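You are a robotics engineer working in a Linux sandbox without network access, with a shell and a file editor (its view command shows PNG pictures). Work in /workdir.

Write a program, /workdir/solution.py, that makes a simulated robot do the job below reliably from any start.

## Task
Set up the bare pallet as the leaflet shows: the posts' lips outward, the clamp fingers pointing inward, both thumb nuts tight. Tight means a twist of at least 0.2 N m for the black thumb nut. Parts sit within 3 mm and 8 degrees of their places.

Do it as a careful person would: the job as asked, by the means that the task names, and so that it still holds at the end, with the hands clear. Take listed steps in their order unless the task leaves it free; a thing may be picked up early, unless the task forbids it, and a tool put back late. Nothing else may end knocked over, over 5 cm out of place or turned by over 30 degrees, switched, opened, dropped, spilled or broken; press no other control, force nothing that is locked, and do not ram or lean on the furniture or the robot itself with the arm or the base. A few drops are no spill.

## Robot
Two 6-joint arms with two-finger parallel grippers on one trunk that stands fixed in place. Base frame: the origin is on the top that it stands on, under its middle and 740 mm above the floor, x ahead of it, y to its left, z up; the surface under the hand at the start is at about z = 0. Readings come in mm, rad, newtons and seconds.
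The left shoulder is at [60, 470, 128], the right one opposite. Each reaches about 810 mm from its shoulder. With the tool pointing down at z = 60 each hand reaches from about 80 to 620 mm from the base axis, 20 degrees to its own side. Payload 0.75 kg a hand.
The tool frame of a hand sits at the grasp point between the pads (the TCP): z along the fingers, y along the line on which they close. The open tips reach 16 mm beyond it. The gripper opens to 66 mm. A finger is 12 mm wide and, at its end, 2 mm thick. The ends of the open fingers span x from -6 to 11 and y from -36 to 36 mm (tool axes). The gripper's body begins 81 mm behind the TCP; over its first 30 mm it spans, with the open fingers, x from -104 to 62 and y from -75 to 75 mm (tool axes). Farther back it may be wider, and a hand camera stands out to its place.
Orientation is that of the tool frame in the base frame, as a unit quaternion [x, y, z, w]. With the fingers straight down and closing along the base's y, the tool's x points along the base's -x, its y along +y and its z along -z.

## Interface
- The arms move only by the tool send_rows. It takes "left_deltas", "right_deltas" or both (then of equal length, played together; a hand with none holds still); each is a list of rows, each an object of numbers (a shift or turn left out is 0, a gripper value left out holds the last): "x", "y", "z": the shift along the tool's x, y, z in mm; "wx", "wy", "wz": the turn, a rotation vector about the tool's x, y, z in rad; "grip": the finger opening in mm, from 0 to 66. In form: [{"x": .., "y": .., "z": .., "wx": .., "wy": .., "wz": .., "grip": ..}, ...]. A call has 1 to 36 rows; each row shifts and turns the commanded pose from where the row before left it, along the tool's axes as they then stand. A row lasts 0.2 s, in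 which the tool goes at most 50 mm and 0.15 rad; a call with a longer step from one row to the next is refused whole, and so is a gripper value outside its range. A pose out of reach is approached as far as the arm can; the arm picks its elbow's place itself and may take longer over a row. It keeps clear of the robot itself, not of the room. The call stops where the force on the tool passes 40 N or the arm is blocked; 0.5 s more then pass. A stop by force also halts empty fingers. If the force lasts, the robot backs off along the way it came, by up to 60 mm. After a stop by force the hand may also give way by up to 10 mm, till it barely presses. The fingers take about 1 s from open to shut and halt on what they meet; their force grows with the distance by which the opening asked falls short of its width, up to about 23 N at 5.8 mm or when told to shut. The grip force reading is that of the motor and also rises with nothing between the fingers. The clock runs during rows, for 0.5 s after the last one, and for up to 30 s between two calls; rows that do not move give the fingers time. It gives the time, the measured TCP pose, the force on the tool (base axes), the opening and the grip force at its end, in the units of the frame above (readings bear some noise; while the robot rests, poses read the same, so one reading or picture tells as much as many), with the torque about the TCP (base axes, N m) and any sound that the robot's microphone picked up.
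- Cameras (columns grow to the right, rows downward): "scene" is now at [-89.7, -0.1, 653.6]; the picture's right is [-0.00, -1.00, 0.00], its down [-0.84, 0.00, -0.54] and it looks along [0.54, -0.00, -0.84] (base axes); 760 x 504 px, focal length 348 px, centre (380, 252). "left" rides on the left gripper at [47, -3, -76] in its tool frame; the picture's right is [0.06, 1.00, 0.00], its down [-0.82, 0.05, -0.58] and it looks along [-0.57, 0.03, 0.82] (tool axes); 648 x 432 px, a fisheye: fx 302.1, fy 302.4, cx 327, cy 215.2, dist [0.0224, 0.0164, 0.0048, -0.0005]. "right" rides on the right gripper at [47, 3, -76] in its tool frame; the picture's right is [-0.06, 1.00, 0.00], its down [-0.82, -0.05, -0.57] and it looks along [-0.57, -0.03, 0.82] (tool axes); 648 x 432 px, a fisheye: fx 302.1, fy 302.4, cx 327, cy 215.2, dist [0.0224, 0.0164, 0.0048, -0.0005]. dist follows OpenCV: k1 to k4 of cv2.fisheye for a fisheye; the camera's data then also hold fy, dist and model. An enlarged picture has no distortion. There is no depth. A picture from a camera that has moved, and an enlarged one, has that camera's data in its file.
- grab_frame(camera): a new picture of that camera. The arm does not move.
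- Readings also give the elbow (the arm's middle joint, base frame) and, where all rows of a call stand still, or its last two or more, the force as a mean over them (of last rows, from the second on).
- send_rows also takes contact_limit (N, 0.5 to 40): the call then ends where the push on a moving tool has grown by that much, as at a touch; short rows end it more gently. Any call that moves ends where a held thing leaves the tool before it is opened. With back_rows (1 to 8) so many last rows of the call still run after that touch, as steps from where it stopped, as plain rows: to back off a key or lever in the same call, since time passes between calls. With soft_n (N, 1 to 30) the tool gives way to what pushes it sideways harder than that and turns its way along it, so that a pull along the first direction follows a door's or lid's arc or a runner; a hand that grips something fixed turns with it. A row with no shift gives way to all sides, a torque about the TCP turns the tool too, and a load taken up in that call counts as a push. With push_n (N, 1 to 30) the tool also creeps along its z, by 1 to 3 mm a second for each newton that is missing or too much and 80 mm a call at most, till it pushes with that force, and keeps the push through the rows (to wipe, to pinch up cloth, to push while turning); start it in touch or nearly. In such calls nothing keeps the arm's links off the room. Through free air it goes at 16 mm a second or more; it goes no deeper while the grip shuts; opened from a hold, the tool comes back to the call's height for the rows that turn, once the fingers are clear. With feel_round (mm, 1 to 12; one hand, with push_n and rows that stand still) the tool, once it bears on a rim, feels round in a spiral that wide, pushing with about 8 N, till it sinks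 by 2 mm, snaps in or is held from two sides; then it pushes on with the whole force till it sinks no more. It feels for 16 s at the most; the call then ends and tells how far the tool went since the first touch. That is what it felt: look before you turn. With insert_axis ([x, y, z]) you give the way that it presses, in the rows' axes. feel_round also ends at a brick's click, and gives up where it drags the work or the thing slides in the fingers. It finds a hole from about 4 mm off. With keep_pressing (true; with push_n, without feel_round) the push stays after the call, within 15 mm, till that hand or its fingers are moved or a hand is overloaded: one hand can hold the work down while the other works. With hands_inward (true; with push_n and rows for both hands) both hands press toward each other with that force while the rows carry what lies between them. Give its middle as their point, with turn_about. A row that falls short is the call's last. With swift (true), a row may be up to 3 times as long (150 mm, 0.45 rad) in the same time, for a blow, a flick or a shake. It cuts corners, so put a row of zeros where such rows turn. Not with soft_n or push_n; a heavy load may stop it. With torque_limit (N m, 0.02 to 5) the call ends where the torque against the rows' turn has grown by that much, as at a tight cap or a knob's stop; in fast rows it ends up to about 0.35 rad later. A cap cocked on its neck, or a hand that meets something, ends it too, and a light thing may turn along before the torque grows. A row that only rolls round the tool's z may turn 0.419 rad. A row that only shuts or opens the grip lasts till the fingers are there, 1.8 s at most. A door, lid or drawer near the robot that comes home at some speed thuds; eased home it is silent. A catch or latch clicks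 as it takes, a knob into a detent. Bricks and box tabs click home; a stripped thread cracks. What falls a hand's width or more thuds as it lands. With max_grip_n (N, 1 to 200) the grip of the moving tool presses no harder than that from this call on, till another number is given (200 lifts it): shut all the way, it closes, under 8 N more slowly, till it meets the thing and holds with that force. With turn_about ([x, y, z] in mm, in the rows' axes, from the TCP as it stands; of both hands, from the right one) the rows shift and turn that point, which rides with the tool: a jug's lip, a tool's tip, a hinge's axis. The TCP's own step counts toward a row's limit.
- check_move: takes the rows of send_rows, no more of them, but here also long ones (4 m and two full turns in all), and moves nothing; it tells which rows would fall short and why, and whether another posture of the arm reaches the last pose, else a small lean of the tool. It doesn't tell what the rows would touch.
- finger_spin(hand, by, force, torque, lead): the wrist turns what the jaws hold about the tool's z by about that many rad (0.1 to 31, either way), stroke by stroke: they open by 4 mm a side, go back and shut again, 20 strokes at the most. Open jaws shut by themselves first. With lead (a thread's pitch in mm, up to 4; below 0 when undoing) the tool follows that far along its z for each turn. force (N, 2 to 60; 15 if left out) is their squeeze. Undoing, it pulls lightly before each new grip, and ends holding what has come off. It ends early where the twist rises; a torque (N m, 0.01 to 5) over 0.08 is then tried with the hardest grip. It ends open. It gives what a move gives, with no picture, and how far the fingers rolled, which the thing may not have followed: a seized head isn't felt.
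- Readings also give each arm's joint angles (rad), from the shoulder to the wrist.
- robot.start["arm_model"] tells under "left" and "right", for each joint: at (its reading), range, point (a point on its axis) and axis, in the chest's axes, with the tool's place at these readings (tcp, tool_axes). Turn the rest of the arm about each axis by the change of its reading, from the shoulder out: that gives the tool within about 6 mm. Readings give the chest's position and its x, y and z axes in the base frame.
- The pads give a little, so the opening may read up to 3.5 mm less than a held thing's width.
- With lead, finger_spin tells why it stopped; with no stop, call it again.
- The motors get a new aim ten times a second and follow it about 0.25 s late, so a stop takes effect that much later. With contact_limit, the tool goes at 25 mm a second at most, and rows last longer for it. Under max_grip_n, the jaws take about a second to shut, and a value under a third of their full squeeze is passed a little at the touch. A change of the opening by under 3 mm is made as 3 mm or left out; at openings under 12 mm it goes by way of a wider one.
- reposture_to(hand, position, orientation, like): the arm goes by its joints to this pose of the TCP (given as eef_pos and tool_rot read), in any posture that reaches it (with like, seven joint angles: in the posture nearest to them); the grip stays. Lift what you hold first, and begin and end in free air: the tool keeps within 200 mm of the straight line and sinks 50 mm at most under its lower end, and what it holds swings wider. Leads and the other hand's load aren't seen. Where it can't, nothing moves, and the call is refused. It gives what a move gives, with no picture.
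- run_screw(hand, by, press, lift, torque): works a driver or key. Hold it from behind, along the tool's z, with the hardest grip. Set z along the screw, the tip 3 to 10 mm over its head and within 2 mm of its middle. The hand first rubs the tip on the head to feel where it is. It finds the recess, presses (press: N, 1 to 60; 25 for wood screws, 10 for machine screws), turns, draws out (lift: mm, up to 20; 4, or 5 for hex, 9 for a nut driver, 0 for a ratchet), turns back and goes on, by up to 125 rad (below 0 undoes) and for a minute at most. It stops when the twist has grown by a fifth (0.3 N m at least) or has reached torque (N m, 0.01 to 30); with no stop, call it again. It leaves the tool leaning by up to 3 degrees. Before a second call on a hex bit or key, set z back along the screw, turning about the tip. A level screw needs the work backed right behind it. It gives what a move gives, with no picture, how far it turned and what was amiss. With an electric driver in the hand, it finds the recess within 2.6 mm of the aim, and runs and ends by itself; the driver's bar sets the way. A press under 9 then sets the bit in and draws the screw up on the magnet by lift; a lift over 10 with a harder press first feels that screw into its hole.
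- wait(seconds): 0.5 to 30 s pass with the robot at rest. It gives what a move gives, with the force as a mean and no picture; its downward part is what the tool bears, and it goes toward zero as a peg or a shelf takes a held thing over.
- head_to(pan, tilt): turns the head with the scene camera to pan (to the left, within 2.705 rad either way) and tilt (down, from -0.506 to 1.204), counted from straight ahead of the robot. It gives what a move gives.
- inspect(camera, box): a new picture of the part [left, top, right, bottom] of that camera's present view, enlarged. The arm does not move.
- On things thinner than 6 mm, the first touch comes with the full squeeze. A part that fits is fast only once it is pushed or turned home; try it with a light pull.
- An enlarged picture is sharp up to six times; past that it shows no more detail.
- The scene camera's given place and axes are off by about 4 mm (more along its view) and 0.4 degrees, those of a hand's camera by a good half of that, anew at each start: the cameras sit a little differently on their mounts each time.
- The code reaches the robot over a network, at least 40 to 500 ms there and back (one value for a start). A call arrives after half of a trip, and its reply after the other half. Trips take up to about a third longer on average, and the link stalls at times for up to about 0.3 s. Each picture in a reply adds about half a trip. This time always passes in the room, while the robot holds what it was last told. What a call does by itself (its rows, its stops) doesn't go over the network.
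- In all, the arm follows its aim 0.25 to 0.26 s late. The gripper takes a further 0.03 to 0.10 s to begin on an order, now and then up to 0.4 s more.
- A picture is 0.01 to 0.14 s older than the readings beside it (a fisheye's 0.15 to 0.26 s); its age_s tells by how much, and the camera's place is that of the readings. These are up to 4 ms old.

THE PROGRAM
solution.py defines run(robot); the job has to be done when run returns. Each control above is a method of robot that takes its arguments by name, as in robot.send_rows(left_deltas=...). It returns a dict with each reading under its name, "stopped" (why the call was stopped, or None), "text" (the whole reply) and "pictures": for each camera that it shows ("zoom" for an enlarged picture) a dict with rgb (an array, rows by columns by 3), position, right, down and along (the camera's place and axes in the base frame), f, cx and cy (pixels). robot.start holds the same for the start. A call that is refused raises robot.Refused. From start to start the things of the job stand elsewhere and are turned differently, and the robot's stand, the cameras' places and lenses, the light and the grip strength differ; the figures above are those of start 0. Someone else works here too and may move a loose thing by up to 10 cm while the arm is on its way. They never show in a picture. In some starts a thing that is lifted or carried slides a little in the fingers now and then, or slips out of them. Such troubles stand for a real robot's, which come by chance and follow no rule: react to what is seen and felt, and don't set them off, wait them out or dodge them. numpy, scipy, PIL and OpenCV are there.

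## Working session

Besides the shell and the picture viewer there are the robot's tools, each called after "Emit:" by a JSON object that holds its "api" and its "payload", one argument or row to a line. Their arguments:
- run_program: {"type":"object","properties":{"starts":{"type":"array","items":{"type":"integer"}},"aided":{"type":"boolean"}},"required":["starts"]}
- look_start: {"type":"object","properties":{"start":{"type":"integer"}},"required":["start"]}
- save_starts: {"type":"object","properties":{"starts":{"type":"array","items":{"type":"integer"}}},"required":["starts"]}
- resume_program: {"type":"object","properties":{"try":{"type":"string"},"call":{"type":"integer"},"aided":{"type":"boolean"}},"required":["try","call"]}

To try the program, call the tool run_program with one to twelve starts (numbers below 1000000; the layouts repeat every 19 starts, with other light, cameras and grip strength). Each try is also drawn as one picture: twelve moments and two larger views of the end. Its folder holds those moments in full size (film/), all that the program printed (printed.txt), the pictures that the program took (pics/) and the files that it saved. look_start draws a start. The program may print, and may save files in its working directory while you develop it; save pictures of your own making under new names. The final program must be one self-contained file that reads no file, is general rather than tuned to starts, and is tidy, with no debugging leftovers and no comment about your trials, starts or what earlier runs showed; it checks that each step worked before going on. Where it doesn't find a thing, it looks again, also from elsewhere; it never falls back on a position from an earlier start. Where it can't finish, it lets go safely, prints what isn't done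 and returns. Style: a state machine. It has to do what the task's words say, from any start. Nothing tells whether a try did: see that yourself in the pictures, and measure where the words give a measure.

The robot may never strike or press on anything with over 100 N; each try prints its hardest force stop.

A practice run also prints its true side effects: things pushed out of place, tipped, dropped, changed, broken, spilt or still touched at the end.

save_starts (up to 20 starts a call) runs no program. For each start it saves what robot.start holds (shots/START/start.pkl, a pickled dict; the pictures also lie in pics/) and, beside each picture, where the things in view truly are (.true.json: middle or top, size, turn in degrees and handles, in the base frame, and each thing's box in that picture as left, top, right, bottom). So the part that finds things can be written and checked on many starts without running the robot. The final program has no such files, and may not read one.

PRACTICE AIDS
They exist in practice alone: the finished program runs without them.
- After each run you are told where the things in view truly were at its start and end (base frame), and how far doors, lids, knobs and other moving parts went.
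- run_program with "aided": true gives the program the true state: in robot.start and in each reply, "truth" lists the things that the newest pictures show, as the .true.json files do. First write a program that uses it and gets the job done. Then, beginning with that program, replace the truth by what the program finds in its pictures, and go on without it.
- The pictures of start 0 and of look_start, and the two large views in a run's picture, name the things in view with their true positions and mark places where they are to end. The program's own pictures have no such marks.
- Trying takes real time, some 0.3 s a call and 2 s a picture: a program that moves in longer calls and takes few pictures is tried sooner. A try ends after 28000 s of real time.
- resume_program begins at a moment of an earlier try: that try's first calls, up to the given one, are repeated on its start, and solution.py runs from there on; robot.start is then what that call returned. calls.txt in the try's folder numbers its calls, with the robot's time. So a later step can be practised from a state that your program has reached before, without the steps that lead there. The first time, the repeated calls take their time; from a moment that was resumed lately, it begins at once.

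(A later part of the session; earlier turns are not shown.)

Emit:
{"api": "run_program", "payload": {
  "starts": [3],
  "aided": true
}}

```text
start 3: the program ran to its end; ended at 2 s after 10 calls; force stops 0; side effects: none; picture: runs/003_start3/film.png
truly, at the start (base frame, mm): tall corner post middle [290.0, 456.0, 37.0], turned 4.0 degrees; tall corner post middle [120.0, 61.0, 37.0], turned -76.0 degrees; short corner post middle [289.0, 228.0, 28.0], turned 6.0 degrees; short corner post middle [429.0, 139.0, 28.0], turned -82.0 degrees; rest pad middle [64.0, 48.0, 21.0], turned 178.0 degrees; locating pin middle [203.0, 303.0, 38.0], turned -99.0 degrees; rest pad middle [199.0, 387.0, 21.0], turned -3.0 degrees; locating pin middle [194.0, 241.0, 38.0], turned -99.0 degrees; spacer sleeve middle [336.0, -220.0, 18.0], turned -71.0 degrees; clamp finger middle [6.0, -261.0, 6.0], turned 107.0 degrees; spacer sleeve middle [399.0, -314.0, 18.0], turned 59.0 degrees; clamp finger middle [102.0, -145.0, 6.0], turned 39.0 degrees; black thumb nut middle [136.0, 0.0, 8.0], turned 147.0 degrees; black thumb nut middle [427.0, -146.0, 8.0], turned -80.0 degrees; post block middle [355.0, 305.0, 11.0], turned -90.0 degrees; pin block middle [168.0, 277.0, 11.0], turned -99.0 degrees
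truly, at the end (base frame, mm): tall corner post middle [290.0, 456.0, 37.0], turned 4.0 degrees; tall corner post middle [120.0, 61.0, 37.0], turned -76.0 degrees; short corner post middle [289.0, 228.0, 28.0], turned 6.0 degrees; short corner post middle [429.0, 139.0, 28.0], turned -82.0 degrees; rest pad middle [64.0, 48.0, 21.0], turned 178.0 degrees; locating pin middle [203.0, 303.0, 38.0], turned -99.0 degrees; rest pad middle [199.0, 387.0, 21.0], turned -3.0 degrees; locating pin middle [194.0, 241.0, 38.0], turned -99.0 degrees; spacer sleeve middle [336.0, -220.0, 18.0], turned -71.0 degrees; clamp finger middle [6.0, -261.0, 6.0], turned 107.0 degrees; spacer sleeve middle [399.0, -314.0, 18.0], turned 59.0 degrees; clamp finger middle [102.0, -145.0, 6.0], turned 39.0 degrees; black thumb nut middle [136.0, 0.0, 8.0], turned 147.0 degrees; black thumb nut middle [427.0, -146.0, 8.0], turned -80.0 degrees; post block middle [355.0, 305.0, 11.0], turned -90.0 degrees; pin block middle [168.0, 277.0, 11.0], turned -99.0 degrees
.8615,  0.0368, -0.5065]), 'along': array([ 0.506 , -0.0216, -0.8623]), 'f': 2316.5, 'cx': 138.4, 'cy': 1463.7, 'age_s': 0.037, 'rgb': (504, 760, 3)}
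[260, 85, 370, 158] {'position': array([-92.2,  -2.9, 651. ]), 'right': array([-0.0427, -0.9991,  0.    ]), 'down': array([-0.8615,  0.0368, -0.5065]), 'along': array([ 0.506 , -0.0216, -0.8623]), 'f': 2316.5, 'cx': 828.8, 'cy': 1153.0, 'age_s': 0.036, 'rgb': (504, 760, 3)}
[360, 85, 470, 158] {'position': array([-92.2,  -2.9, 651. ]), 'right': array([-0.0427, -0.9991,  0.    ]), 'down': array([-0.8615,  0.0368, -0.5065]), 'along': array([ 0.506 , -0.0216, -0.8623]), 'f': 2316.5, 'cx': 138.4, 'cy': 1153.0, 'age_s': 0.046, 'rgb': (504, 760, 3)}
[270, 135, 370, 190] {'position': array([-92.2,  -2.9, 651. ]), 'right': array([-0.0427, -0.9991,  0.    ]), 'down': array([-0.8615,  0.0368, -0.5065]), 'along': array([ 0.506 , -0.0216, -0.8623]), 'f': 2550.0, 'cx': 836.0, 'cy': 932.2, 'age_s': 0.056, 'rgb': (504, 760, 3)}
[360, 135, 460, 190] {'position': array([-92.2,  -2.9, 651. ]), 'right': array([-0.0427, -0.9991,  0.    ]), 'down': array([-0.8615,  0.0368, -0.5065]), 'along': array([ 0.506 , -0.0216, -0.8623]), 'f': 2550.0, 'cx': 152.0, 'cy': 932.2, 'age_s': 0.046, 'rgb': (504, 760, 3)}
[260, 200, 460, 300] {'position': array([-92.2,  -2.9, 651. ]), 'right': array([-0.0427, -0.9991,  0.    ]), 'down': array([-0.8615,  0.0368, -0.5065]), 'along': array([ 0.506 , -0.0216, -0.8623]), 'f': 1275.0, 'cx': 456.0, 'cy': 259.6, 'age_s': 0.046, 'rgb': (504, 760, 3)}
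[180, 195, 290, 345] {'position': array([-92.2,  -2.9, 651. ]), 'right': array([-0.0427, -0.9991,  0.    ]), 'down': array([-0.8615,  0.0368, -0.5065]), 'along': array([ 0.506 , -0.0216, -0.8623]), 'f': 1127.4, 'cx': 867.2, 'cy': 191.5, 'age_s': 0.046, 'rgb': (504, 760, 3)}
[310, 295, 400, 365] {'position': array([-92.2,  -2.9, 651. ]), 'right': array([-0.0427, -0.9991,  0.    ]), 'down': array([-0.8615,  0.0368, -0.5065]), 'along': array([ 0.506 , -0.0216, -0.8623]), 'f': 2415.8, 'cx': 560.0, 'cy': -309.6, 'age_s': 0.046, 'rgb': (504, 760, 3)}
[420, 300, 540, 400] {'position': array([-92.2,  -2.9, 651. ]), 'right': array([-0.0427, -0.9991,  0.    ]), 'down': array([-0.8615,  0.0368, -0.5065]), 'along': array([ 0.506 , -0.0216, -0.8623]), 'f': 1691.0, 'cx': -124.0, 'cy': -241.9, 'age_s': 0.056, 'rgb': (504, 760, 3)}
5.04 times; it has an f, cx and cy of its own
dict_keys(['stopped', 'text', '5.04 times; it has an f, cx and cy of its own', 'truth', 'pictures'])
```

```bash
cd /workdir; ls runs/003_start3 runs/003_start3/pics; head -c 600 runs/003_start3/printed.txt; cat runs/003_start3/calls.txt; python3 -c "
import cv2, numpy as np,glob
f=sorted(glob.glob('runs/003_start3/pics/*zoom.png'))
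ims=[cv2.imread(x) for x in f]
cv2.imwrite('v/a.png',np.vstack([np.hstack(ims[i:i+2]) for i in (0,2,4)]))
cv2.imwrite('v/b.png',np.vstack([np.hstack(ims[i:i+2]) for i in (6,8)]))
"
```

```text
runs/003_start3:
calls.txt
film
film.png
pics
printed.txt
solution.py

runs/003_start3/pics:
000_left.json
000_left.png
000_right.json
000_right.png
000_scene.json
000_scene.png
001_zoom.json
001_zoom.png
002_zoom.json
002_zoom.png
003_zoom.json
003_zoom.png
004_zoom.json
004_zoom.png
005_zoom.json
005_zoom.png
006_zoom.json
006_zoom.png
007_zoom.json
007_zoom.png
008_zoom.json
008_zoom.png
009_zoom.json
009_zoom.png
010_zoom.json
010_zoom.png
['Refused', 'start']
dict_keys(['stopped', 'text', 'time_s', 'left_eef_pos', 'left_tool_rot', 'left_contact_force', 'left_wrist_torque', 'left_opening', 'left_finger_force', 'left_joint angles', 'left_elbow', 'right_eef_pos', 'right_tool_rot', 'right_contact_force', 'right_wrist_torque', 'right_opening', 'right_finger_force', 'right_joint angles', 'right_elbow', 'chest position', 'chest axes', 'head pan, tilt', 'truth', 'pictures', 'arm_model'])
[{'name': 'tall corner post', 'centre': [290.0, 456.0, 37.0], 'size': [26.0, 26.0, 74.0], 'yaw': 4.0, 'tilt': 0, 'foot_top_z': [0.0, 74.0]}, {'name': 1 0.1 s inspect
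2 0.3 s inspect
3 0.5 s inspect
4 0.7 s inspect
5 0.9 s inspect
6 1.1 s inspect
7 1.3 s inspect
8 1.5 s inspect
9 1.7 s inspect
10 1.9 s inspect
```

View /workdir/v/a.png

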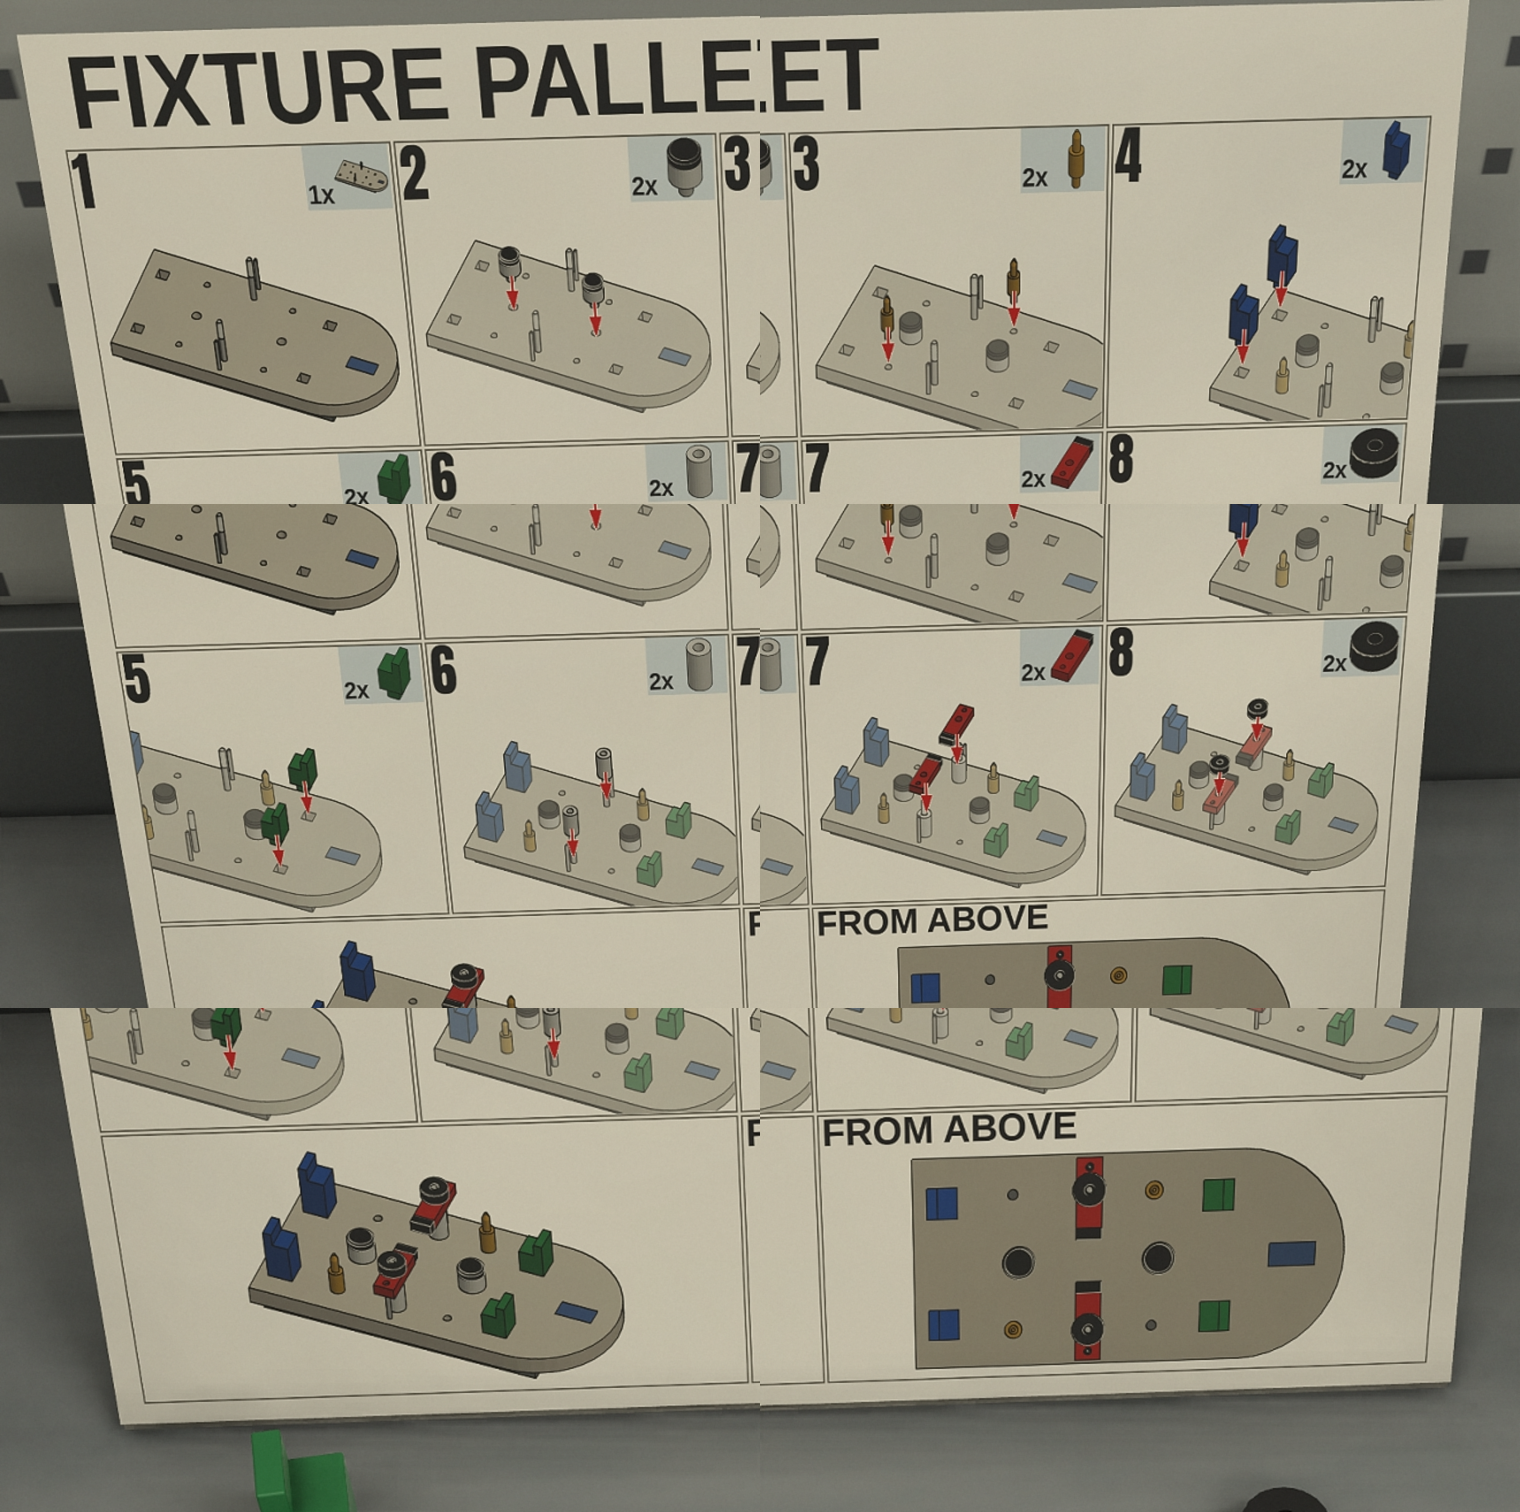

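View /workdir/v/b.png

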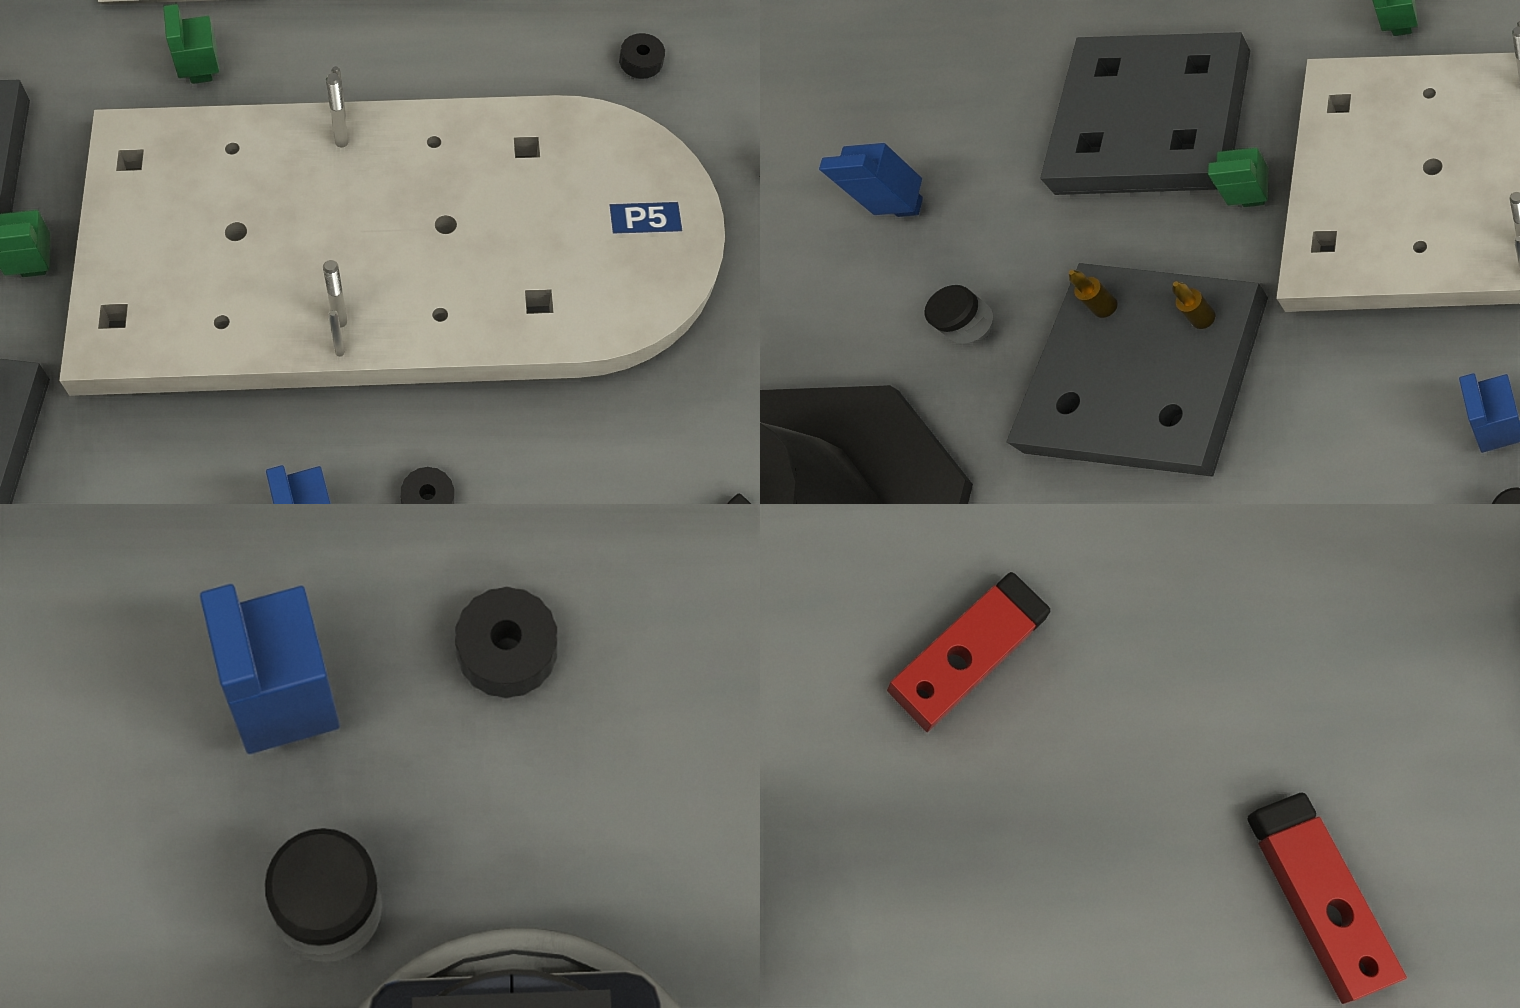

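```bash
cd /workdir; cat > solution.py <<'EOF'
import numpy as np, json, time, os, pickle
from scipy.spatial.transform import Rotation as Rot
def run(robot):
    print(os.getcwd(), os.cpu_count(), os.listdir('.'))
    t0=time.time()
    def show(tag,r):
        print(tag, round(time.time()-t0,1), r.get('time_s'), r.get('left_eef_pos'), np.round(np.degrees((Rot.from_quat(r['left_tool_rot'])*Rot.from_quat([0,1,0,0]).inv()).as_rotvec()),2), r['left_contact_force'], r['stopped'], list(r.get('pictures',{})))
    show('start',robot.start)
    r=robot.send_rows(left_deltas=[{'z':0}]); show('zero',r); print(r['text'])
    for i in range(3):
        r=robot.send_rows(left_deltas=[{'z':0}]); show('zero',r)
    r=robot.send_rows(left_deltas=[{'z':20}]*3); show('z60',r)
    for i in range(3):
        r=robot.send_rows(left_deltas=[{'z':0}]); show('zero',r)
    for ax in 'xyz':
        for i in range(8):
            r=robot.send_rows(left_deltas=[{ax:1}]); show(ax+'+1',r)
        for i in range(12):
            r=robot.send_rows(left_deltas=[{ax:-1}]); show(ax+'-1',r)
    r=robot.wait(seconds=1); show('wait',r); print(r['text'])
    r=robot.grab_frame(camera='left'); print(r['text'], r.keys(), time.time()-t0)
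    r=robot.inspect(camera='left',box=[162,108,486,324]); print(r['text'], time.time()-t0); print({k:(v if k!='rgb' else v.shape) for k,v in r['pictures']['zoom'].items()})
    r=robot.check_move(left_deltas=[{'x':-600}]); print(r)
    r=robot.head_to(pan=0,tilt=1.1); print(r['text'], r['pictures'].keys(), time.time()-t0)
EOF
```

```text
(no output)
```

Emit:
{"api": "run_program", "payload": {
  "starts": [0]
}}

```text
start 0: the program ran to its end; ended at 64 s after 73 calls; force stops 0; side effects: none; picture: runs/004_start0/film.png
truly, at the start (base frame, mm): tall corner post middle [376.0, 460.0, 37.0], turned 118.0 degrees; tall corner post middle [568.0, 225.0, 37.0], turned 7.0 degrees; short corner post middle [192.0, 40.0, 28.0], turned 78.0 degrees; short corner post middle [206.0, -27.0, 28.0], turned 26.0 degrees; rest pad middle [175.0, 152.0, 14.0], turned -9.0 degrees; locating pin middle [240.0, 270.0, 38.0], turned -100.0 degrees; rest pad middle [522.0, 206.0, 21.0], turned 103.0 degrees; locating pin middle [230.0, 209.0, 38.0], turned -100.0 degrees; spacer sleeve middle [521.0, -118.0, 18.0], turned 180.0 degrees; clamp finger middle [188.0, -147.0, 6.0], turned 19.0 degrees; spacer sleeve middle [153.0, -280.0, 18.0], turned -5.0 degrees; clamp finger middle [409.0, -250.0, 6.0], turned -148.0 degrees; black thumb nut middle [238.0, -310.0, 8.0], turned 60.0 degrees; black thumb nut middle [345.0, -285.0, 8.0], turned 21.0 degrees; bare pallet middle [390.0, 10.0, 47.0], turned -90.0 degrees; pin block middle [204.0, 245.0, 11.0], turned -100.0 degrees
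truly, at the end (base frame, mm): tall corner post middle [376.0, 460.0, 37.0], turned 118.0 degrees; tall corner post middle [568.0, 225.0, 37.0], turned 7.0 degrees; short corner post middle [192.0, 40.0, 28.0], turned 78.0 degrees; short corner post middle [206.0, -27.0, 28.0], turned 26.0 degrees; rest pad middle [175.0, 152.0, 14.0], turned -9.0 degrees; locating pin middle [240.0, 270.0, 38.0], turned -100.0 degrees; rest pad middle [522.0, 206.0, 21.0], turned 103.0 degrees; locating pin middle [230.0, 209.0, 38.0], turned -100.0 degrees; spacer sleeve middle [521.0, -118.0, 18.0], turned 180.0 degrees; clamp finger middle [188.0, -147.0, 6.0], turned 19.0 degrees; spacer sleeve middle [153.0, -280.0, 18.0], turned -5.0 degrees; clamp finger middle [409.0, -250.0, 6.0], turned -148.0 degrees; black thumb nut middle [238.0, -310.0, 8.0], turned 60.0 degrees; black thumb nut middle [345.0, -285.0, 8.0], turned 21.0 degrees; bare pallet middle [390.0, 10.0, 47.0], turned -90.0 degrees; pin block middle [204.0, 245.0, 11.0], turned -100.0 degrees
31.4 59.9 [323.4, 145.3, 162.4] [ 0.92  0.69 -0.23] [-1.0, 0.8, -1.5] None []
wait 32.2 61.6 [323.4, 145.1, 163.1] [ 0.8   0.69 -0.23] [-1.0, 1.8, -1.0] None []
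time_s: 61.6
left_eef_pos: [323.4, 145.1, 163.1]
left_tool_rot: [0.002, 1.0, 0.007, -0.006]
left_contact_force: [-1.0, 1.8, -1.0]
left_mean force: [-1.29, 1.3, -1.17]
left_wrist_torque: [-0.07, -0.03, -0.04]
left_opening: 66.0
left_finger_force: 0.2
left_joint angles: [0.89, 0.227, 0.0, 1.492, 0.0, 1.442, 0.885]
left_elbow: [139.0, 373.0, 407.0]
right_eef_pos: [276.1, -86.7, 267.3]
right_tool_rot: [-0.001, 1.0, -0.007, -0.004]
right_contact_force: [-0.2, 0.8, -0.2]
right_mean force: [-0.02, 0.09, -0.06]
right_wrist_torque: [-0.04, 0.05, 0.01]
right_opening: 66.0
right_finger_force: 0.0
right_joint angles: [1.058, 0.326, 0.0, 0.995, 0.002, 1.838, 1.054]
right_elbow: [134.9, -337.2, 393.0]
chest position: [-0.2, 0.1, 128.2]
chest axes: [[1.0, 0.0, 0.0], [0.0, 1.0, 0.0], [0.0, 0.0, 1.0]]
head pan, tilt: [-0.002, 1.002]
taken dict_keys(['stopped', 'text', 'taken', 'pictures']) 33.14292240142822
1.74 times; it has an f, cx and cy of its own 33.980332374572754
{'position': array([277.6, 141.7, 239.4]), 'right': array([-0.0554,  0.9984,  0.0139]), 'down': array([0.8238, 0.0379, 0.5657]), 'along': array([ 0.5641,  0.0428, -0.8246]), 'f': 526.3, 'cx': 331.1, 'cy': 322.1, 'age_s': 0.2, 'rgb': (648, 648, 3)}
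{'stopped': None, 'text': 'left hand would fall short: row 1 (row 1: the arm is stretched; short by 416.0 mm and 0.0 rad; no clear posture reaches the last pose from here)', 'left hand would fall short': 'row 1 (row 1: the arm is stretched; short by 416.0 mm and 0.0 rad; no clear posture reaches the last pose from here)', 'pictures': {}}
time_s: 63.5
left_eef_pos: [323.5, 144.9, 163.5]
left_tool_rot: [0.002, 1.0, 0.007, -0.006]
left_contact_force: [-1.5, 1.5, -1.9]
left_wrist_torque: [-0.06, -0.03, 0.01]
left_opening: 66.0
left_finger_force: 0.1
left_joint angles: [0.89, 0.227, 0.0, 1.491, 0.0, 1.442, 0.885]
left_elbow: [139.0, 373.0, 407.0]
right_eef_pos: [276.1, -86.7, 267.3]
right_tool_rot: [-0.001, 1.0, -0.007, -0.004]
right_contact_force: [0.1, 0.3, 0.6]
right_wrist_torque: [0.03, 0.02, -0.02]
right_opening: 66.0
right_finger_force: 0.1
right_joint angles: [1.058, 0.326, 0.0, 0.995, 0.002, 1.838, 1.054]
right_elbow: [134.9, -337.2, 393.0]
chest position: [-0.2, 0.1, 128.2]
chest axes: [[1.0, 0.0, 0.0], [0.0, 1.0, 0.0], [0.0, 0.0, 1.0]]
head pan, tilt: [-0.002, 1.098] dict_keys([]) 34.835177421569824
```

```bash
cd /workdir; cat runs/004*/printed.txt | cut -c1-400; ls runs/004*
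```

```text
/workdir/runs/004_start0 2 ['.link', 'solution.py', 'printed.txt', 'pics']
start 0.0 0.0 [320.2, 147.4, 221.4] [ 0.69  0.46 -0.23] [0.0, -0.3, 0.3] None ['scene', 'right', 'left']
zero 0.4 0.8 [320.0, 147.1, 221.4] [ 0.57  0.57 -0.23] [1.1, -1.8, 0.7] None []
time_s: 0.8
left_eef_pos: [320.0, 147.1, 221.4]
left_tool_rot: [0.002, 1.0, 0.005, -0.005]
left_contact_force: [1.1, -1.8, 0.7]
left_mean force: [0.09, -0.75, 0.4]
left_wrist_torque: [0.09, 0.01, 0.02]
left_opening: 66.0
left_finger_force: 0.1
left_joint angles: [0.892, 0.199, 0.0, 1.337, 0.002, 1.621, 0.887]
left_elbow: [134.1, 378.0, 410.0]
right_eef_pos: [275.8, -86.6, 267.3]
right_tool_rot: [-0.002, 1.0, -0.007, -0.003]
right_contact_force: [-1.3, 0.4, 0.7]
right_mean force: [-0.26, -0.4, -0.1]
right_wrist_torque: [0.02, -0.06, -0.04]
right_opening: 66.0
right_finger_force: 0.0
right_joint angles: [1.058, 0.326, 0.0, 0.997, 0.002, 1.836, 1.054]
right_elbow: [134.9, -337.2, 393.0]
left joints allow a turn about the tool's z of: [3.84, -2.094]
chest position: [-0.2, 0.1, 128.2]
chest axes: [[1.0, 0.0, 0.0], [0.0, 1.0, 0.0], [0.0, 0.0, 1.0]]
head pan, tilt: [-0.002, 1.002]
zero 0.9 1.7 [319.9, 147.1, 221.3] [ 0.57  0.57 -0.23] [0.6, -0.6, 1.1] None []
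zero 1.3 2.6 [319.9, 147.1, 221.3] [ 0.57  0.57 -0.23] [1.4, -0.7, 0.3] None []
zero 1.7 3.5 [319.9, 147.2, 221.3] [ 0.57  0.57 -0.23] [-0.5, -0.9, 0.0] None []
z60 2.3 4.7 [320.3, 146.9, 166.1] [ 0.11  0.23 -0.23] [1.2, 0.4, 1.0] None []
zero 2.7 5.6 [320.1, 147.0, 165.6] [ 0.11  0.23 -0.23] [0.3, 0.2, 1.5] None []
zero 3.4 6.5 [320.0, 147.0, 165.4] [ 0.11  0.23 -0.23] [1.6, -0.3, 1.3] None []
zero 3.8 7.4 [320.0, 147.0, 165.2] [ 0.23  0.23 -0.23] [-0.1, -0.1, 2.5] None []
x+1 4.2 8.2 [320.2, 146.9, 165.2] [ 0.23  0.23 -0.23] [0.3, 0.1, 1.1] None []
x+1 4.6 9.1 [318.3, 147.7, 162.7] [ 0.46  0.46 -0.23] [1.6, -1.2, 2.1] None []
x+1 5.0 10.0 [317.6, 147.5, 162.4] [ 0.46  0.46 -0.23] [1.0, -2.5, 0.7] None []
x+1 5.4 10.9 [316.6, 147.2, 161.9] [ 0.57  0.46 -0.23] [1.0, -1.5, 0.8] None []
x+1 5.9 11.7 [315.9, 147.1, 161.1] [ 0.69  0.57 -0.23] [1.5, -1.9, 1.4] None []
x+1 6.4 12.6 [315.1, 147.0, 160.6] [ 0.69  0.57 -0.23] [1.3, -1.4, 1.1] None []
x+1 6.8 13.5 [314.5, 147.5, 159.5] [ 0.92  0.8  -0.23] [2.3, -1.8, 0.7] None []
x+1 7.2 14.3 [313.4, 147.5, 159.0] [ 1.03  0.8  -0.23] [1.5, -2.7, 0.4] None []
x-1 7.6 15.2 [313.4, 147.5, 159.0] [ 1.03  0.8  -0.23] [3.0, -3.1, 0.1] None []
x-1 8.1 16.1 [313.5, 147.6, 159.0] [ 0.92  0.8  -0.34] [1.1, -1.4, 1.1] None []
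x-1 8.6 17.0 [313.6, 147.7, 159.0] [ 0.92  0.8  -0.23] [1.2, -0.2, 0.0] None []
x-1 9.0 17.8 [313.9, 148.0, 159.1] [ 0.92  0.8  -0.23] [-0.6, 0.3, -0.7] None []
x-1 9.4 18.7 [314.8, 148.8, 159.1] [ 0.92  0.8  -0.34] [-0.8, 0.7, -0.6] None []
x-1 9.7 19.6 [315.7, 148.6, 159.7] [ 0.8   0.69 -0.23] [-1.2, 1.8, -1.3] None []
x-1 10.1 20.5 [316.3, 148.8, 160.1] [ 0.69  0.57 -0.23] [-2.3, 2.0, -1.2] None []
x-1 10.5 21.4 [317.5, 148.5, 161.1] [ 0.57  0.46 -0.23] [-2.8, 2.7, -0.5] None []
x-1 11.0 22.2 [318.5, 148.8, 161.3] [ 0.57  0.46 -0.23] [-1.5, 2.6, -0.1] None []
x-1 11.4 23.1 [319.8, 148.4, 162.5] [ 0.34  0.34 -0.23] [-1.6, 2.5, -1.7] None []
x-1 11.8 24.0 [321.3, 149.1, 162.5] [ 0.34  0.34 -0.23] [-2.1, 3.0, -0.3] None []
x-1 12.2 24.9 [321.6, 148.7, 162.4] [ 0.34  0.34 -0.23] [-1.5, 2.6, -1.6] None []
y+1 12.6 25.7 [322.0, 148.9, 162.5] [ 0.34  0.34 -0.23] [-1.5, 1.8, -0.6] None []
y+1 13.0 26.6 [323.0, 149.6, 162.6] [ 0.34  0.34 -0.23] [-1.1, 0.3, 0.1] None []
y+1 13.5 27.5 [323.4, 149.9, 162.5] [ 0.34  0.34 -0.23] [0.3, 0.4, 0.2] None []
y+1 13.9 28.4 [324.3, 150.8, 162.5] [ 0.34  0.34 -0.23] [0.1, 0.0, -0.3] None []
y+1 14.3 29.2 [324.5, 151.1, 162.3] [ 0.46  0.34 -0.23] [0.4, -1.7, 1.0] None []
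y+1 14.6 30.1 [324.0, 152.6, 161.0] [ 0.69  0.57 -0.23] [1.4, -2.5, -0.2] None []
y+1 15.0 31.0 [324.8, 154.0, 159.7] [ 0.8   0.69 -0.23] [2.1, -1.9, 0.5] None []
y+1 15.4 31.9 [324.3, 154.8, 158.9] [ 0.92  0.8  -0.23] [2.0, -2.0, 1.3] None []
y-1 16.0 32.8 [324.3, 154.8, 158.9] [ 0.92  0.8  -0.23] [0.4, -1.1, -0.8] None []
y-1 16.4 33.6 [324.3, 154.8, 159.0] [ 0.92  0.8  -0.23] [0.4, 0.3, -0.5] None []
y-1 16.8 34.5 [324.3, 154.7, 159.1] [ 0.92  0.8  -0.23] [0.3, -0.3, -0.8] None []
y-1 17.2 35.4 [323.8, 154.0, 159.3] [ 0.92  0.8  -0.23] [-0.7, 1.7, -1.4] None []
y-1 17.7 36.3 [323.2, 153.1, 159.9] [ 0.8   0.69 -0.23] [-1.9, 2.0, -0.4] None []
y-1 18.2 37.2 [323.2, 151.1, 162.1] [ 0.57  0.46 -0.23] [-2.0, 2.7, -1.0] None []
y-1 18.9 38.0 [323.3, 150.3, 162.7] [ 0.46  0.34 -0.23] [-2.8, 3.2, -1.2] None []
y-1 19.4 38.9 [323.3, 150.1, 162.8] [ 0.46  0.34 -0.23] [-2.3, 3.8, -2.0] None []
y-1 19.9 39.8 [323.3, 149.3, 162.6] [ 0.46  0.34 -0.23] [-2.3, 3.8, -1.1] None []
y-1 20.3 40.7 [323.3, 148.0, 162.2] [ 0.46  0.34 -0.23] [-2.1, 1.5, -2.2] None []
y-1 20.8 41.6 [323.3, 147.1, 161.6] [ 0.46  0.34 -0.23] [-1.3, 2.9, -1.0] None []
y-1 21.2 42.4 [323.2, 146.2, 162.3] [ 0.46  0.34 -0.23] [-1.7, 2.3, -2.2] None []
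z+1 21.8 43.3 [323.3, 146.1, 162.3] [ 0.46  0.34 -0.23] [-1.2, 1.3, -0.3] None []
z+1 22.3 44.2 [323.3, 146.0, 162.2] [ 0.46  0.34 -0.23] [-0.6, 0.5, 0.5] None []
z+1 22.7 45.1 [323.5, 145.8, 161.9] [ 0.46  0.34 -0.23] [-0.4, 1.9, 1.4] None []
z+1 23.2 45.9 [324.0, 145.3, 161.4] [ 0.46  0.34 -0.23] [-0.2, 0.8, 2.0] None []
z+1 23.6 46.8 [324.2, 145.0, 161.1] [ 0.34  0.34 -0.23] [-0.2, 0.3, 0.8] None []
z+1 24.1 47.7 [324.4, 144.6, 160.5] [ 0.23  0.23 -0.23] [0.4, -0.7, 1.6] None []
z+1 24.8 48.6 [324.0, 144.7, 159.1] [ 0.34  0.23 -0.23] [0.5, -0.7, 1.6] None []
z+1 25.3 49.4 [324.2, 144.4, 158.8] [ 0.23  0.23 -0.23] [-0.1, 0.0, 1.3] None []
z-1 25.8 50.3 [324.3, 144.3, 157.6] [ 0.34  0.34 -0.23] [-1.5, 0.8, 0.1] None []
z-1 26.2 51.2 [324.3, 144.3, 157.6] [ 0.34  0.34 -0.23] [-1.1, 1.2, -0.5] None []
z-1 26.7 52.1 [323.8, 144.9, 157.5] [ 0.46  0.34 -0.23] [-1.5, 1.9, -1.8] None []
z-1 27.2 52.9 [323.8, 144.8, 157.6] [ 0.46  0.34 -0.23] [-1.2, 1.3, -0.7] None []
z-1 27.9 53.8 [323.7, 145.0, 158.2] [ 0.57  0.46 -0.23] [-1.6, 2.4, -1.0] None []
z-1 28.4 54.7 [323.6, 145.1, 158.5] [ 0.57  0.46 -0.23] [-1.6, 2.2, -1.1] None []
z-1 28.9 55.5 [323.9, 144.9, 159.5] [ 0.69  0.57 -0.23] [-1.7, 1.8, -2.0] None []
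z-1 29.4 56.4 [323.4, 145.1, 160.1] [ 0.69  0.57 -0.23] [-1.5, 2.5, -1.4] None []
z-1 29.8 57.3 [323.4, 145.2, 160.2] [ 0.69  0.57 -0.23] [-0.3, 1.1, -1.3] None []
z-1 30.3 58.2 [323.2, 145.5, 160.7] [ 0.8   0.69 -0.23] [-1.3, 1.5, -0.4] None []
z-1 30.9 59.0 [323.5, 145.2, 162.0] [ 0.8   0.69 -0.23] [-1.4, 2.1, -1.9] None []
z-1 31.4 59.9 [323.4, 145.3, 162.4] [ 0.92  0.69 -0.23] [-1.0, 0.8, -1.5] None []
wait 32.2 61.6 [323.4, 145.1, 163.1] [ 0.8   0.69 -0.23] [-1.0, 1.8, -1.0] None []
time_s: 61.6
left_eef_pos: [323.4, 145.1, 163.1]
left_tool_rot: [0.002, 1.0, 0.007, -0.006]
left_contact_force: [-1.0, 1.8, -1.0]
left_mean force: [-1.29, 1.3, -1.17]
left_wrist_torque: [-0.07, -0.03, -0.04]
left_opening: 66.0
left_finger_force: 0.2
left_joint angles: [0.89, 0.227, 0.0, 1.492, 0.0, 1.442, 0.885]
left_elbow: [139.0, 373.0, 407.0]
right_eef_pos: [276.1, -86.7, 267.3]
right_tool_rot: [-0.001, 1.0, -0.007, -0.004]
right_contact_force: [-0.2, 0.8, -0.2]
right_mean force: [-0.02, 0.09, -0.06]
right_wrist_torque: [-0.04, 0.05, 0.01]
right_opening: 66.0
right_finger_force: 0.0
right_joint angles: [1.058, 0.326, 0.0, 0.995, 0.002, 1.838, 1.054]
right_elbow: [134.9, -337.2, 393.0]
chest position: [-0.2, 0.1, 128.2]
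chest axes: [[1.0, 0.0, 0.0], [0.0, 1.0, 0.0], [0.0, 0.0, 1.0]]
head pan, tilt: [-0.002, 1.002]
taken dict_keys(['stopped', 'text', 'taken', 'pictures']) 33.14292240142822
1.74 times; it has an f, cx and cy of its own 33.980332374572754
{'position': array([277.6, 141.7, 239.4]), 'right': array([-0.0554,  0.9984,  0.0139]), 'down': array([0.8238, 0.0379, 0.5657]), 'along': array([ 0.5641,  0.0428, -0.8246]), 'f': 526.3, 'cx': 331.1, 'cy': 322.1, 'age_s': 0.2, 'rgb': (648, 648, 3)}
{'stopped': None, 'text': 'left hand would fall short: row 1 (row 1: the arm is stretched; short by 416.0 mm and 0.0 rad; no clear posture reaches the last pose from here)', 'left hand would fall short': 'row 1 (row 1: the arm is stretched; short by 416.0 mm and 0.0 rad; no clear posture reaches the last pose from here)', 'pictures': {}}
time_s: 63.5
left_eef_pos: [323.5, 144.9, 163.5]
left_tool_rot: [0.002, 1.0, 0.007, -0.006]
left_contact_force: [-1.5, 1.5, -1.9]
left_wrist_torque: [-0.06, -0.03, 0.01]
left_opening: 66.0
left_finger_force: 0.1
left_joint angles: [0.89, 0.227, 0.0, 1.491, 0.0, 1.442, 0.885]
left_elbow: [139.0, 373.0, 407.0]
right_eef_pos: [276.1, -86.7, 267.3]
right_tool_rot: [-0.001, 1.0, -0.007, -0.004]
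right_contact_force: [0.1, 0.3, 0.6]
right_wrist_torque: [0.03, 0.02, -0.02]
right_opening: 66.0
right_finger_force: 0.1
right_joint angles: [1.058, 0.326, 0.0, 0.995, 0.002, 1.838, 1.054]
right_elbow: [134.9, -337.2, 393.0]
chest position: [-0.2, 0.1, 128.2]
chest axes: [[1.0, 0.0, 0.0], [0.0, 1.0, 0.0], [0.0, 0.0, 1.0]]
head pan, tilt: [-0.002, 1.098] dict_keys([]) 34.835177421569824
calls.txt
film
film.png
pics
printed.txt
solution.py
```

```bash
cd /workdir; python3 -c "
import pickle,json,numpy as np
for s in range(19):
    d=pickle.load(open(f'shots/{s}/start.pkl','rb'))
    m=d['arm_model']
    T={}
    for c in ('scene','left','right'):
        for t in json.load(open(f'shots/{s}/pics/000_{c}.true.json'))['things']: T.setdefault(t['name'],{})[tuple(t['centre'])]=t
    pb=list(T.get('post block',{(0,0,0):0}))[0]
    pal=list(T['bare pallet'])[0] if 'bare pallet' in T else (pb[0]-65,pb[1]-295,0)
    far=np.array([pal[0]+60,pal[1]+35])
    p=np.array(m['left']['point']);
    print(s,d['chest position'],m['left']['point'][1],m['right']['point'][1],'pal',pal[:2],'far stud L/R',[int(np.linalg.norm(far-np.array(m[h]['point'][1][:2]))) for h in('left','right')], np.round([np.linalg.norm(p[3]-p[1]),np.linalg.norm(p[5]-p[3]),np.linalg.norm(np.array(m['left']['tcp'])-p[5])],1), d['head pan, tilt'], d['pictures']['scene']['f'], d['pictures']['left']['f'],d['pictures']['left']['cx'],d['pictures']['left']['dist'][0], [int(x) for x in d['left_eef_pos']+d['right_eef_pos']])
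"
cat runs/004_start0/calls.txt | tail -3; python3 -c "
import cv2
a=cv2.imread('/workdir/runs/004_start0/film.png'); print(a.shape)"; ls runs/004_start0/film runs/004_start0/pics
```

```text
0 [-0.2, 0.1, 128.2] [60.0, 470.0, 0.0] [60.0, -470.0, 0.0] pal (390.0, 10.0) far stud L/R [576, 646] [305.9 299.9 199.7] [-0.002, 1.002] 348.5 302.1 327.0 0.0224 [320, 147, 221, 275, -86, 267]
1 [-0.1, -0.2, 128.0] [60.0, 470.0, 0.0] [60.0, -470.0, 0.0] pal (390.0, 10.0) far stud L/R [576, 646] [305.9 299.9 199.7] [0.038, 0.998] 362.5 302.1 327.0 0.0224 [323, 139, 220, 325, -137, 256]
2 [-0.1, -0.0, 128.1] [60.0, 470.0, 0.0] [60.0, -470.0, 0.0] pal (340.0, -90.0) far stud L/R [625, 536] [305.8 300.1 199.7] [-0.045, 1.075] 317.6 302.1 327.0 0.0224 [349, 40, 219, 295, -193, 269]
3 [-0.1, 0.0, 128.1] [60.0, 470.0, 0.0] [60.0, -470.0, 0.0] pal (290.0, 10.0) far stud L/R [514, 591] [305.9 299.9 199.7] [-0.042, 1.04] 335.5 302.1 327.0 0.0224 [281, 401, 345, 395, -469, 203]
4 [0.0, 0.1, 128.1] [60.0, 470.0, 0.0] [60.0, -470.0, 0.0] pal (390.0, 10.0) far stud L/R [576, 646] [305.9 300.  199.7] [-0.012, 0.902] 324.8 302.1 327.0 0.0224 [448, 366, 221, 289, -8, 219]
5 [-0.0, -0.0, 128.0] [60.0, 470.0, 0.0] [60.0, -470.0, 0.0] pal (390.0, 10.0) far stud L/R [576, 646] [305.9 300.  199.7] [0.009, 1.014] 333.0 302.1 327.0 0.0224 [310, 280, 290, 350, -39, 219]
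6 [0.1, -0.0, 128.0] [60.0, 470.0, 0.0] [60.0, -470.0, 0.0] pal (340.0, -40.0) far stud L/R [584, 576] [305.9 299.9 199.7] [-0.134, 1.028] 350.9 302.1 327.0 0.0224 [348, 229, 221, 336, -104, 220]
7 [-0.1, 0.1, 128.1] [60.0, 470.0, 0.0] [60.0, -470.0, 0.0] pal (340.0, 60.0) far stud L/R [506, 659] [305.9 299.9 199.7] [0.419, 0.956] 320.0 302.1 327.0 0.0224 [370, 190, 221, 336, -107, 251]
8 [-0.1, -0.0, 127.9] [60.0, 470.0, 0.0] [60.0, -470.0, 0.0] pal (390.0, 10.0) far stud L/R [576, 646] [305.9 300.  199.8] [-0.021, 0.951] 364.8 302.1 327.0 0.0224 [314, 161, 248, 326, -134, 254]
9 [-0.1, -0.0, 128.1] [60.0, 470.0, 0.0] [60.0, -470.0, 0.0] pal (390.0, 10.0) far stud L/R [576, 646] [305.9 300.  199.8] [0.03, 0.972] 322.9 302.1 327.0 0.0224 [330, 121, 220, 320, -145, 220]
10 [-0.0, 0.2, 128.0] [60.0, 470.0, 0.0] [60.0, -470.0, 0.0] pal (390.0, 10.0) far stud L/R [576, 646] [305.9 300.  199.7] [0.002, 0.88] 317.7 302.1 327.0 0.0224 [323, 141, 221, 311, -166, 242]
11 [0.1, 0.0, 127.9] [60.0, 470.0, 0.0] [60.0, -470.0, 0.0] pal (290.0, -90.0) far stud L/R [599, 506] [305.9 300.  199.7] [-0.115, 1.108] 348.0 302.1 327.0 0.0224 [338, 97, 220, 310, -167, 245]
12 [0.1, -0.1, 128.1] [60.0, 470.0, 0.0] [60.0, -470.0, 0.0] pal (390.0, 10.0) far stud L/R [576, 646] [305.9 300.  199.7] [-0.056, 1.066] 320.3 302.1 327.0 0.0224 [363, 205, 221, 277, -77, 277]
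13 [-0.0, -0.0, 128.2] [60.0, 470.0, 0.0] [60.0, -470.0, 0.0] pal (390.0, 10.0) far stud L/R [576, 646] [305.9 300.  199.7] [-0.168, 1.175] 301.1 302.1 327.0 0.0224 [292, 198, 299, 276, -80, 256]
14 [-0.0, 0.1, 127.9] [60.0, 470.0, 0.0] [60.0, -470.0, 0.0] pal (390.0, 10.0) far stud L/R [576, 646] [305.9 300.  199.7] [0.082, 1.047] 372.4 302.1 327.0 0.0224 [333, 113, 220, 260, -123, 280]
15 [0.2, 0.0, 128.0] [60.0, 470.0, 0.0] [60.0, -470.0, 0.0] pal (390.0, -90.0) far stud L/R [654, 569] [305.8 300.  199.7] [-0.101, 1.058] 342.6 302.1 327.0 0.0224 [395, 469, 203, 257, -330, 338]
16 [-0.0, -0.1, 128.0] [60.0, 470.0, 0.0] [60.0, -470.0, 0.0] pal (340.0, 10.0) far stud L/R [544, 617] [305.8 300.  199.7] [0.028, 1.002] 393.0 302.1 327.0 0.0224 [307, 174, 283, 283, -53, 248]
17 [0.1, 0.2, 128.1] [60.0, 470.0, 0.0] [60.0, -470.0, 0.0] pal (340.0, 60.0) far stud L/R [506, 659] [305.9 300.  199.7] [0.239, 1.061] 299.9 302.1 327.0 0.0224 [303, 288, 314, 288, -7, 219]
18 [-0.1, 0.1, 128.0] [60.0, 470.0, 0.0] [60.0, -470.0, 0.0] pal (390.0, -40.0) far stud L/R [614, 606] [305.9 300.  199.7] [0.089, 0.974] 333.7 302.1 327.0 0.0224 [279, 72, 277, 368, -194, 221]
71 62.0 s inspect
72 62.2 s check_move
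73 63.5 s head_to
(1000, 1280, 3)
runs/004_start0/film:
00_0s.png
01_6s.png
02_11s.png
03_21s.png
04_27s.png
05_32s.png
06_37s.png
07_42s.png
08_48s.png
09_58s.png
10_63s.png
11_64s.png

runs/004_start0/pics:
000_left.json
000_left.png
000_right.json
000_right.png
000_scene.json
000_scene.png
081_left.json
081_left.png
082_zoom.json
082_zoom.png
```

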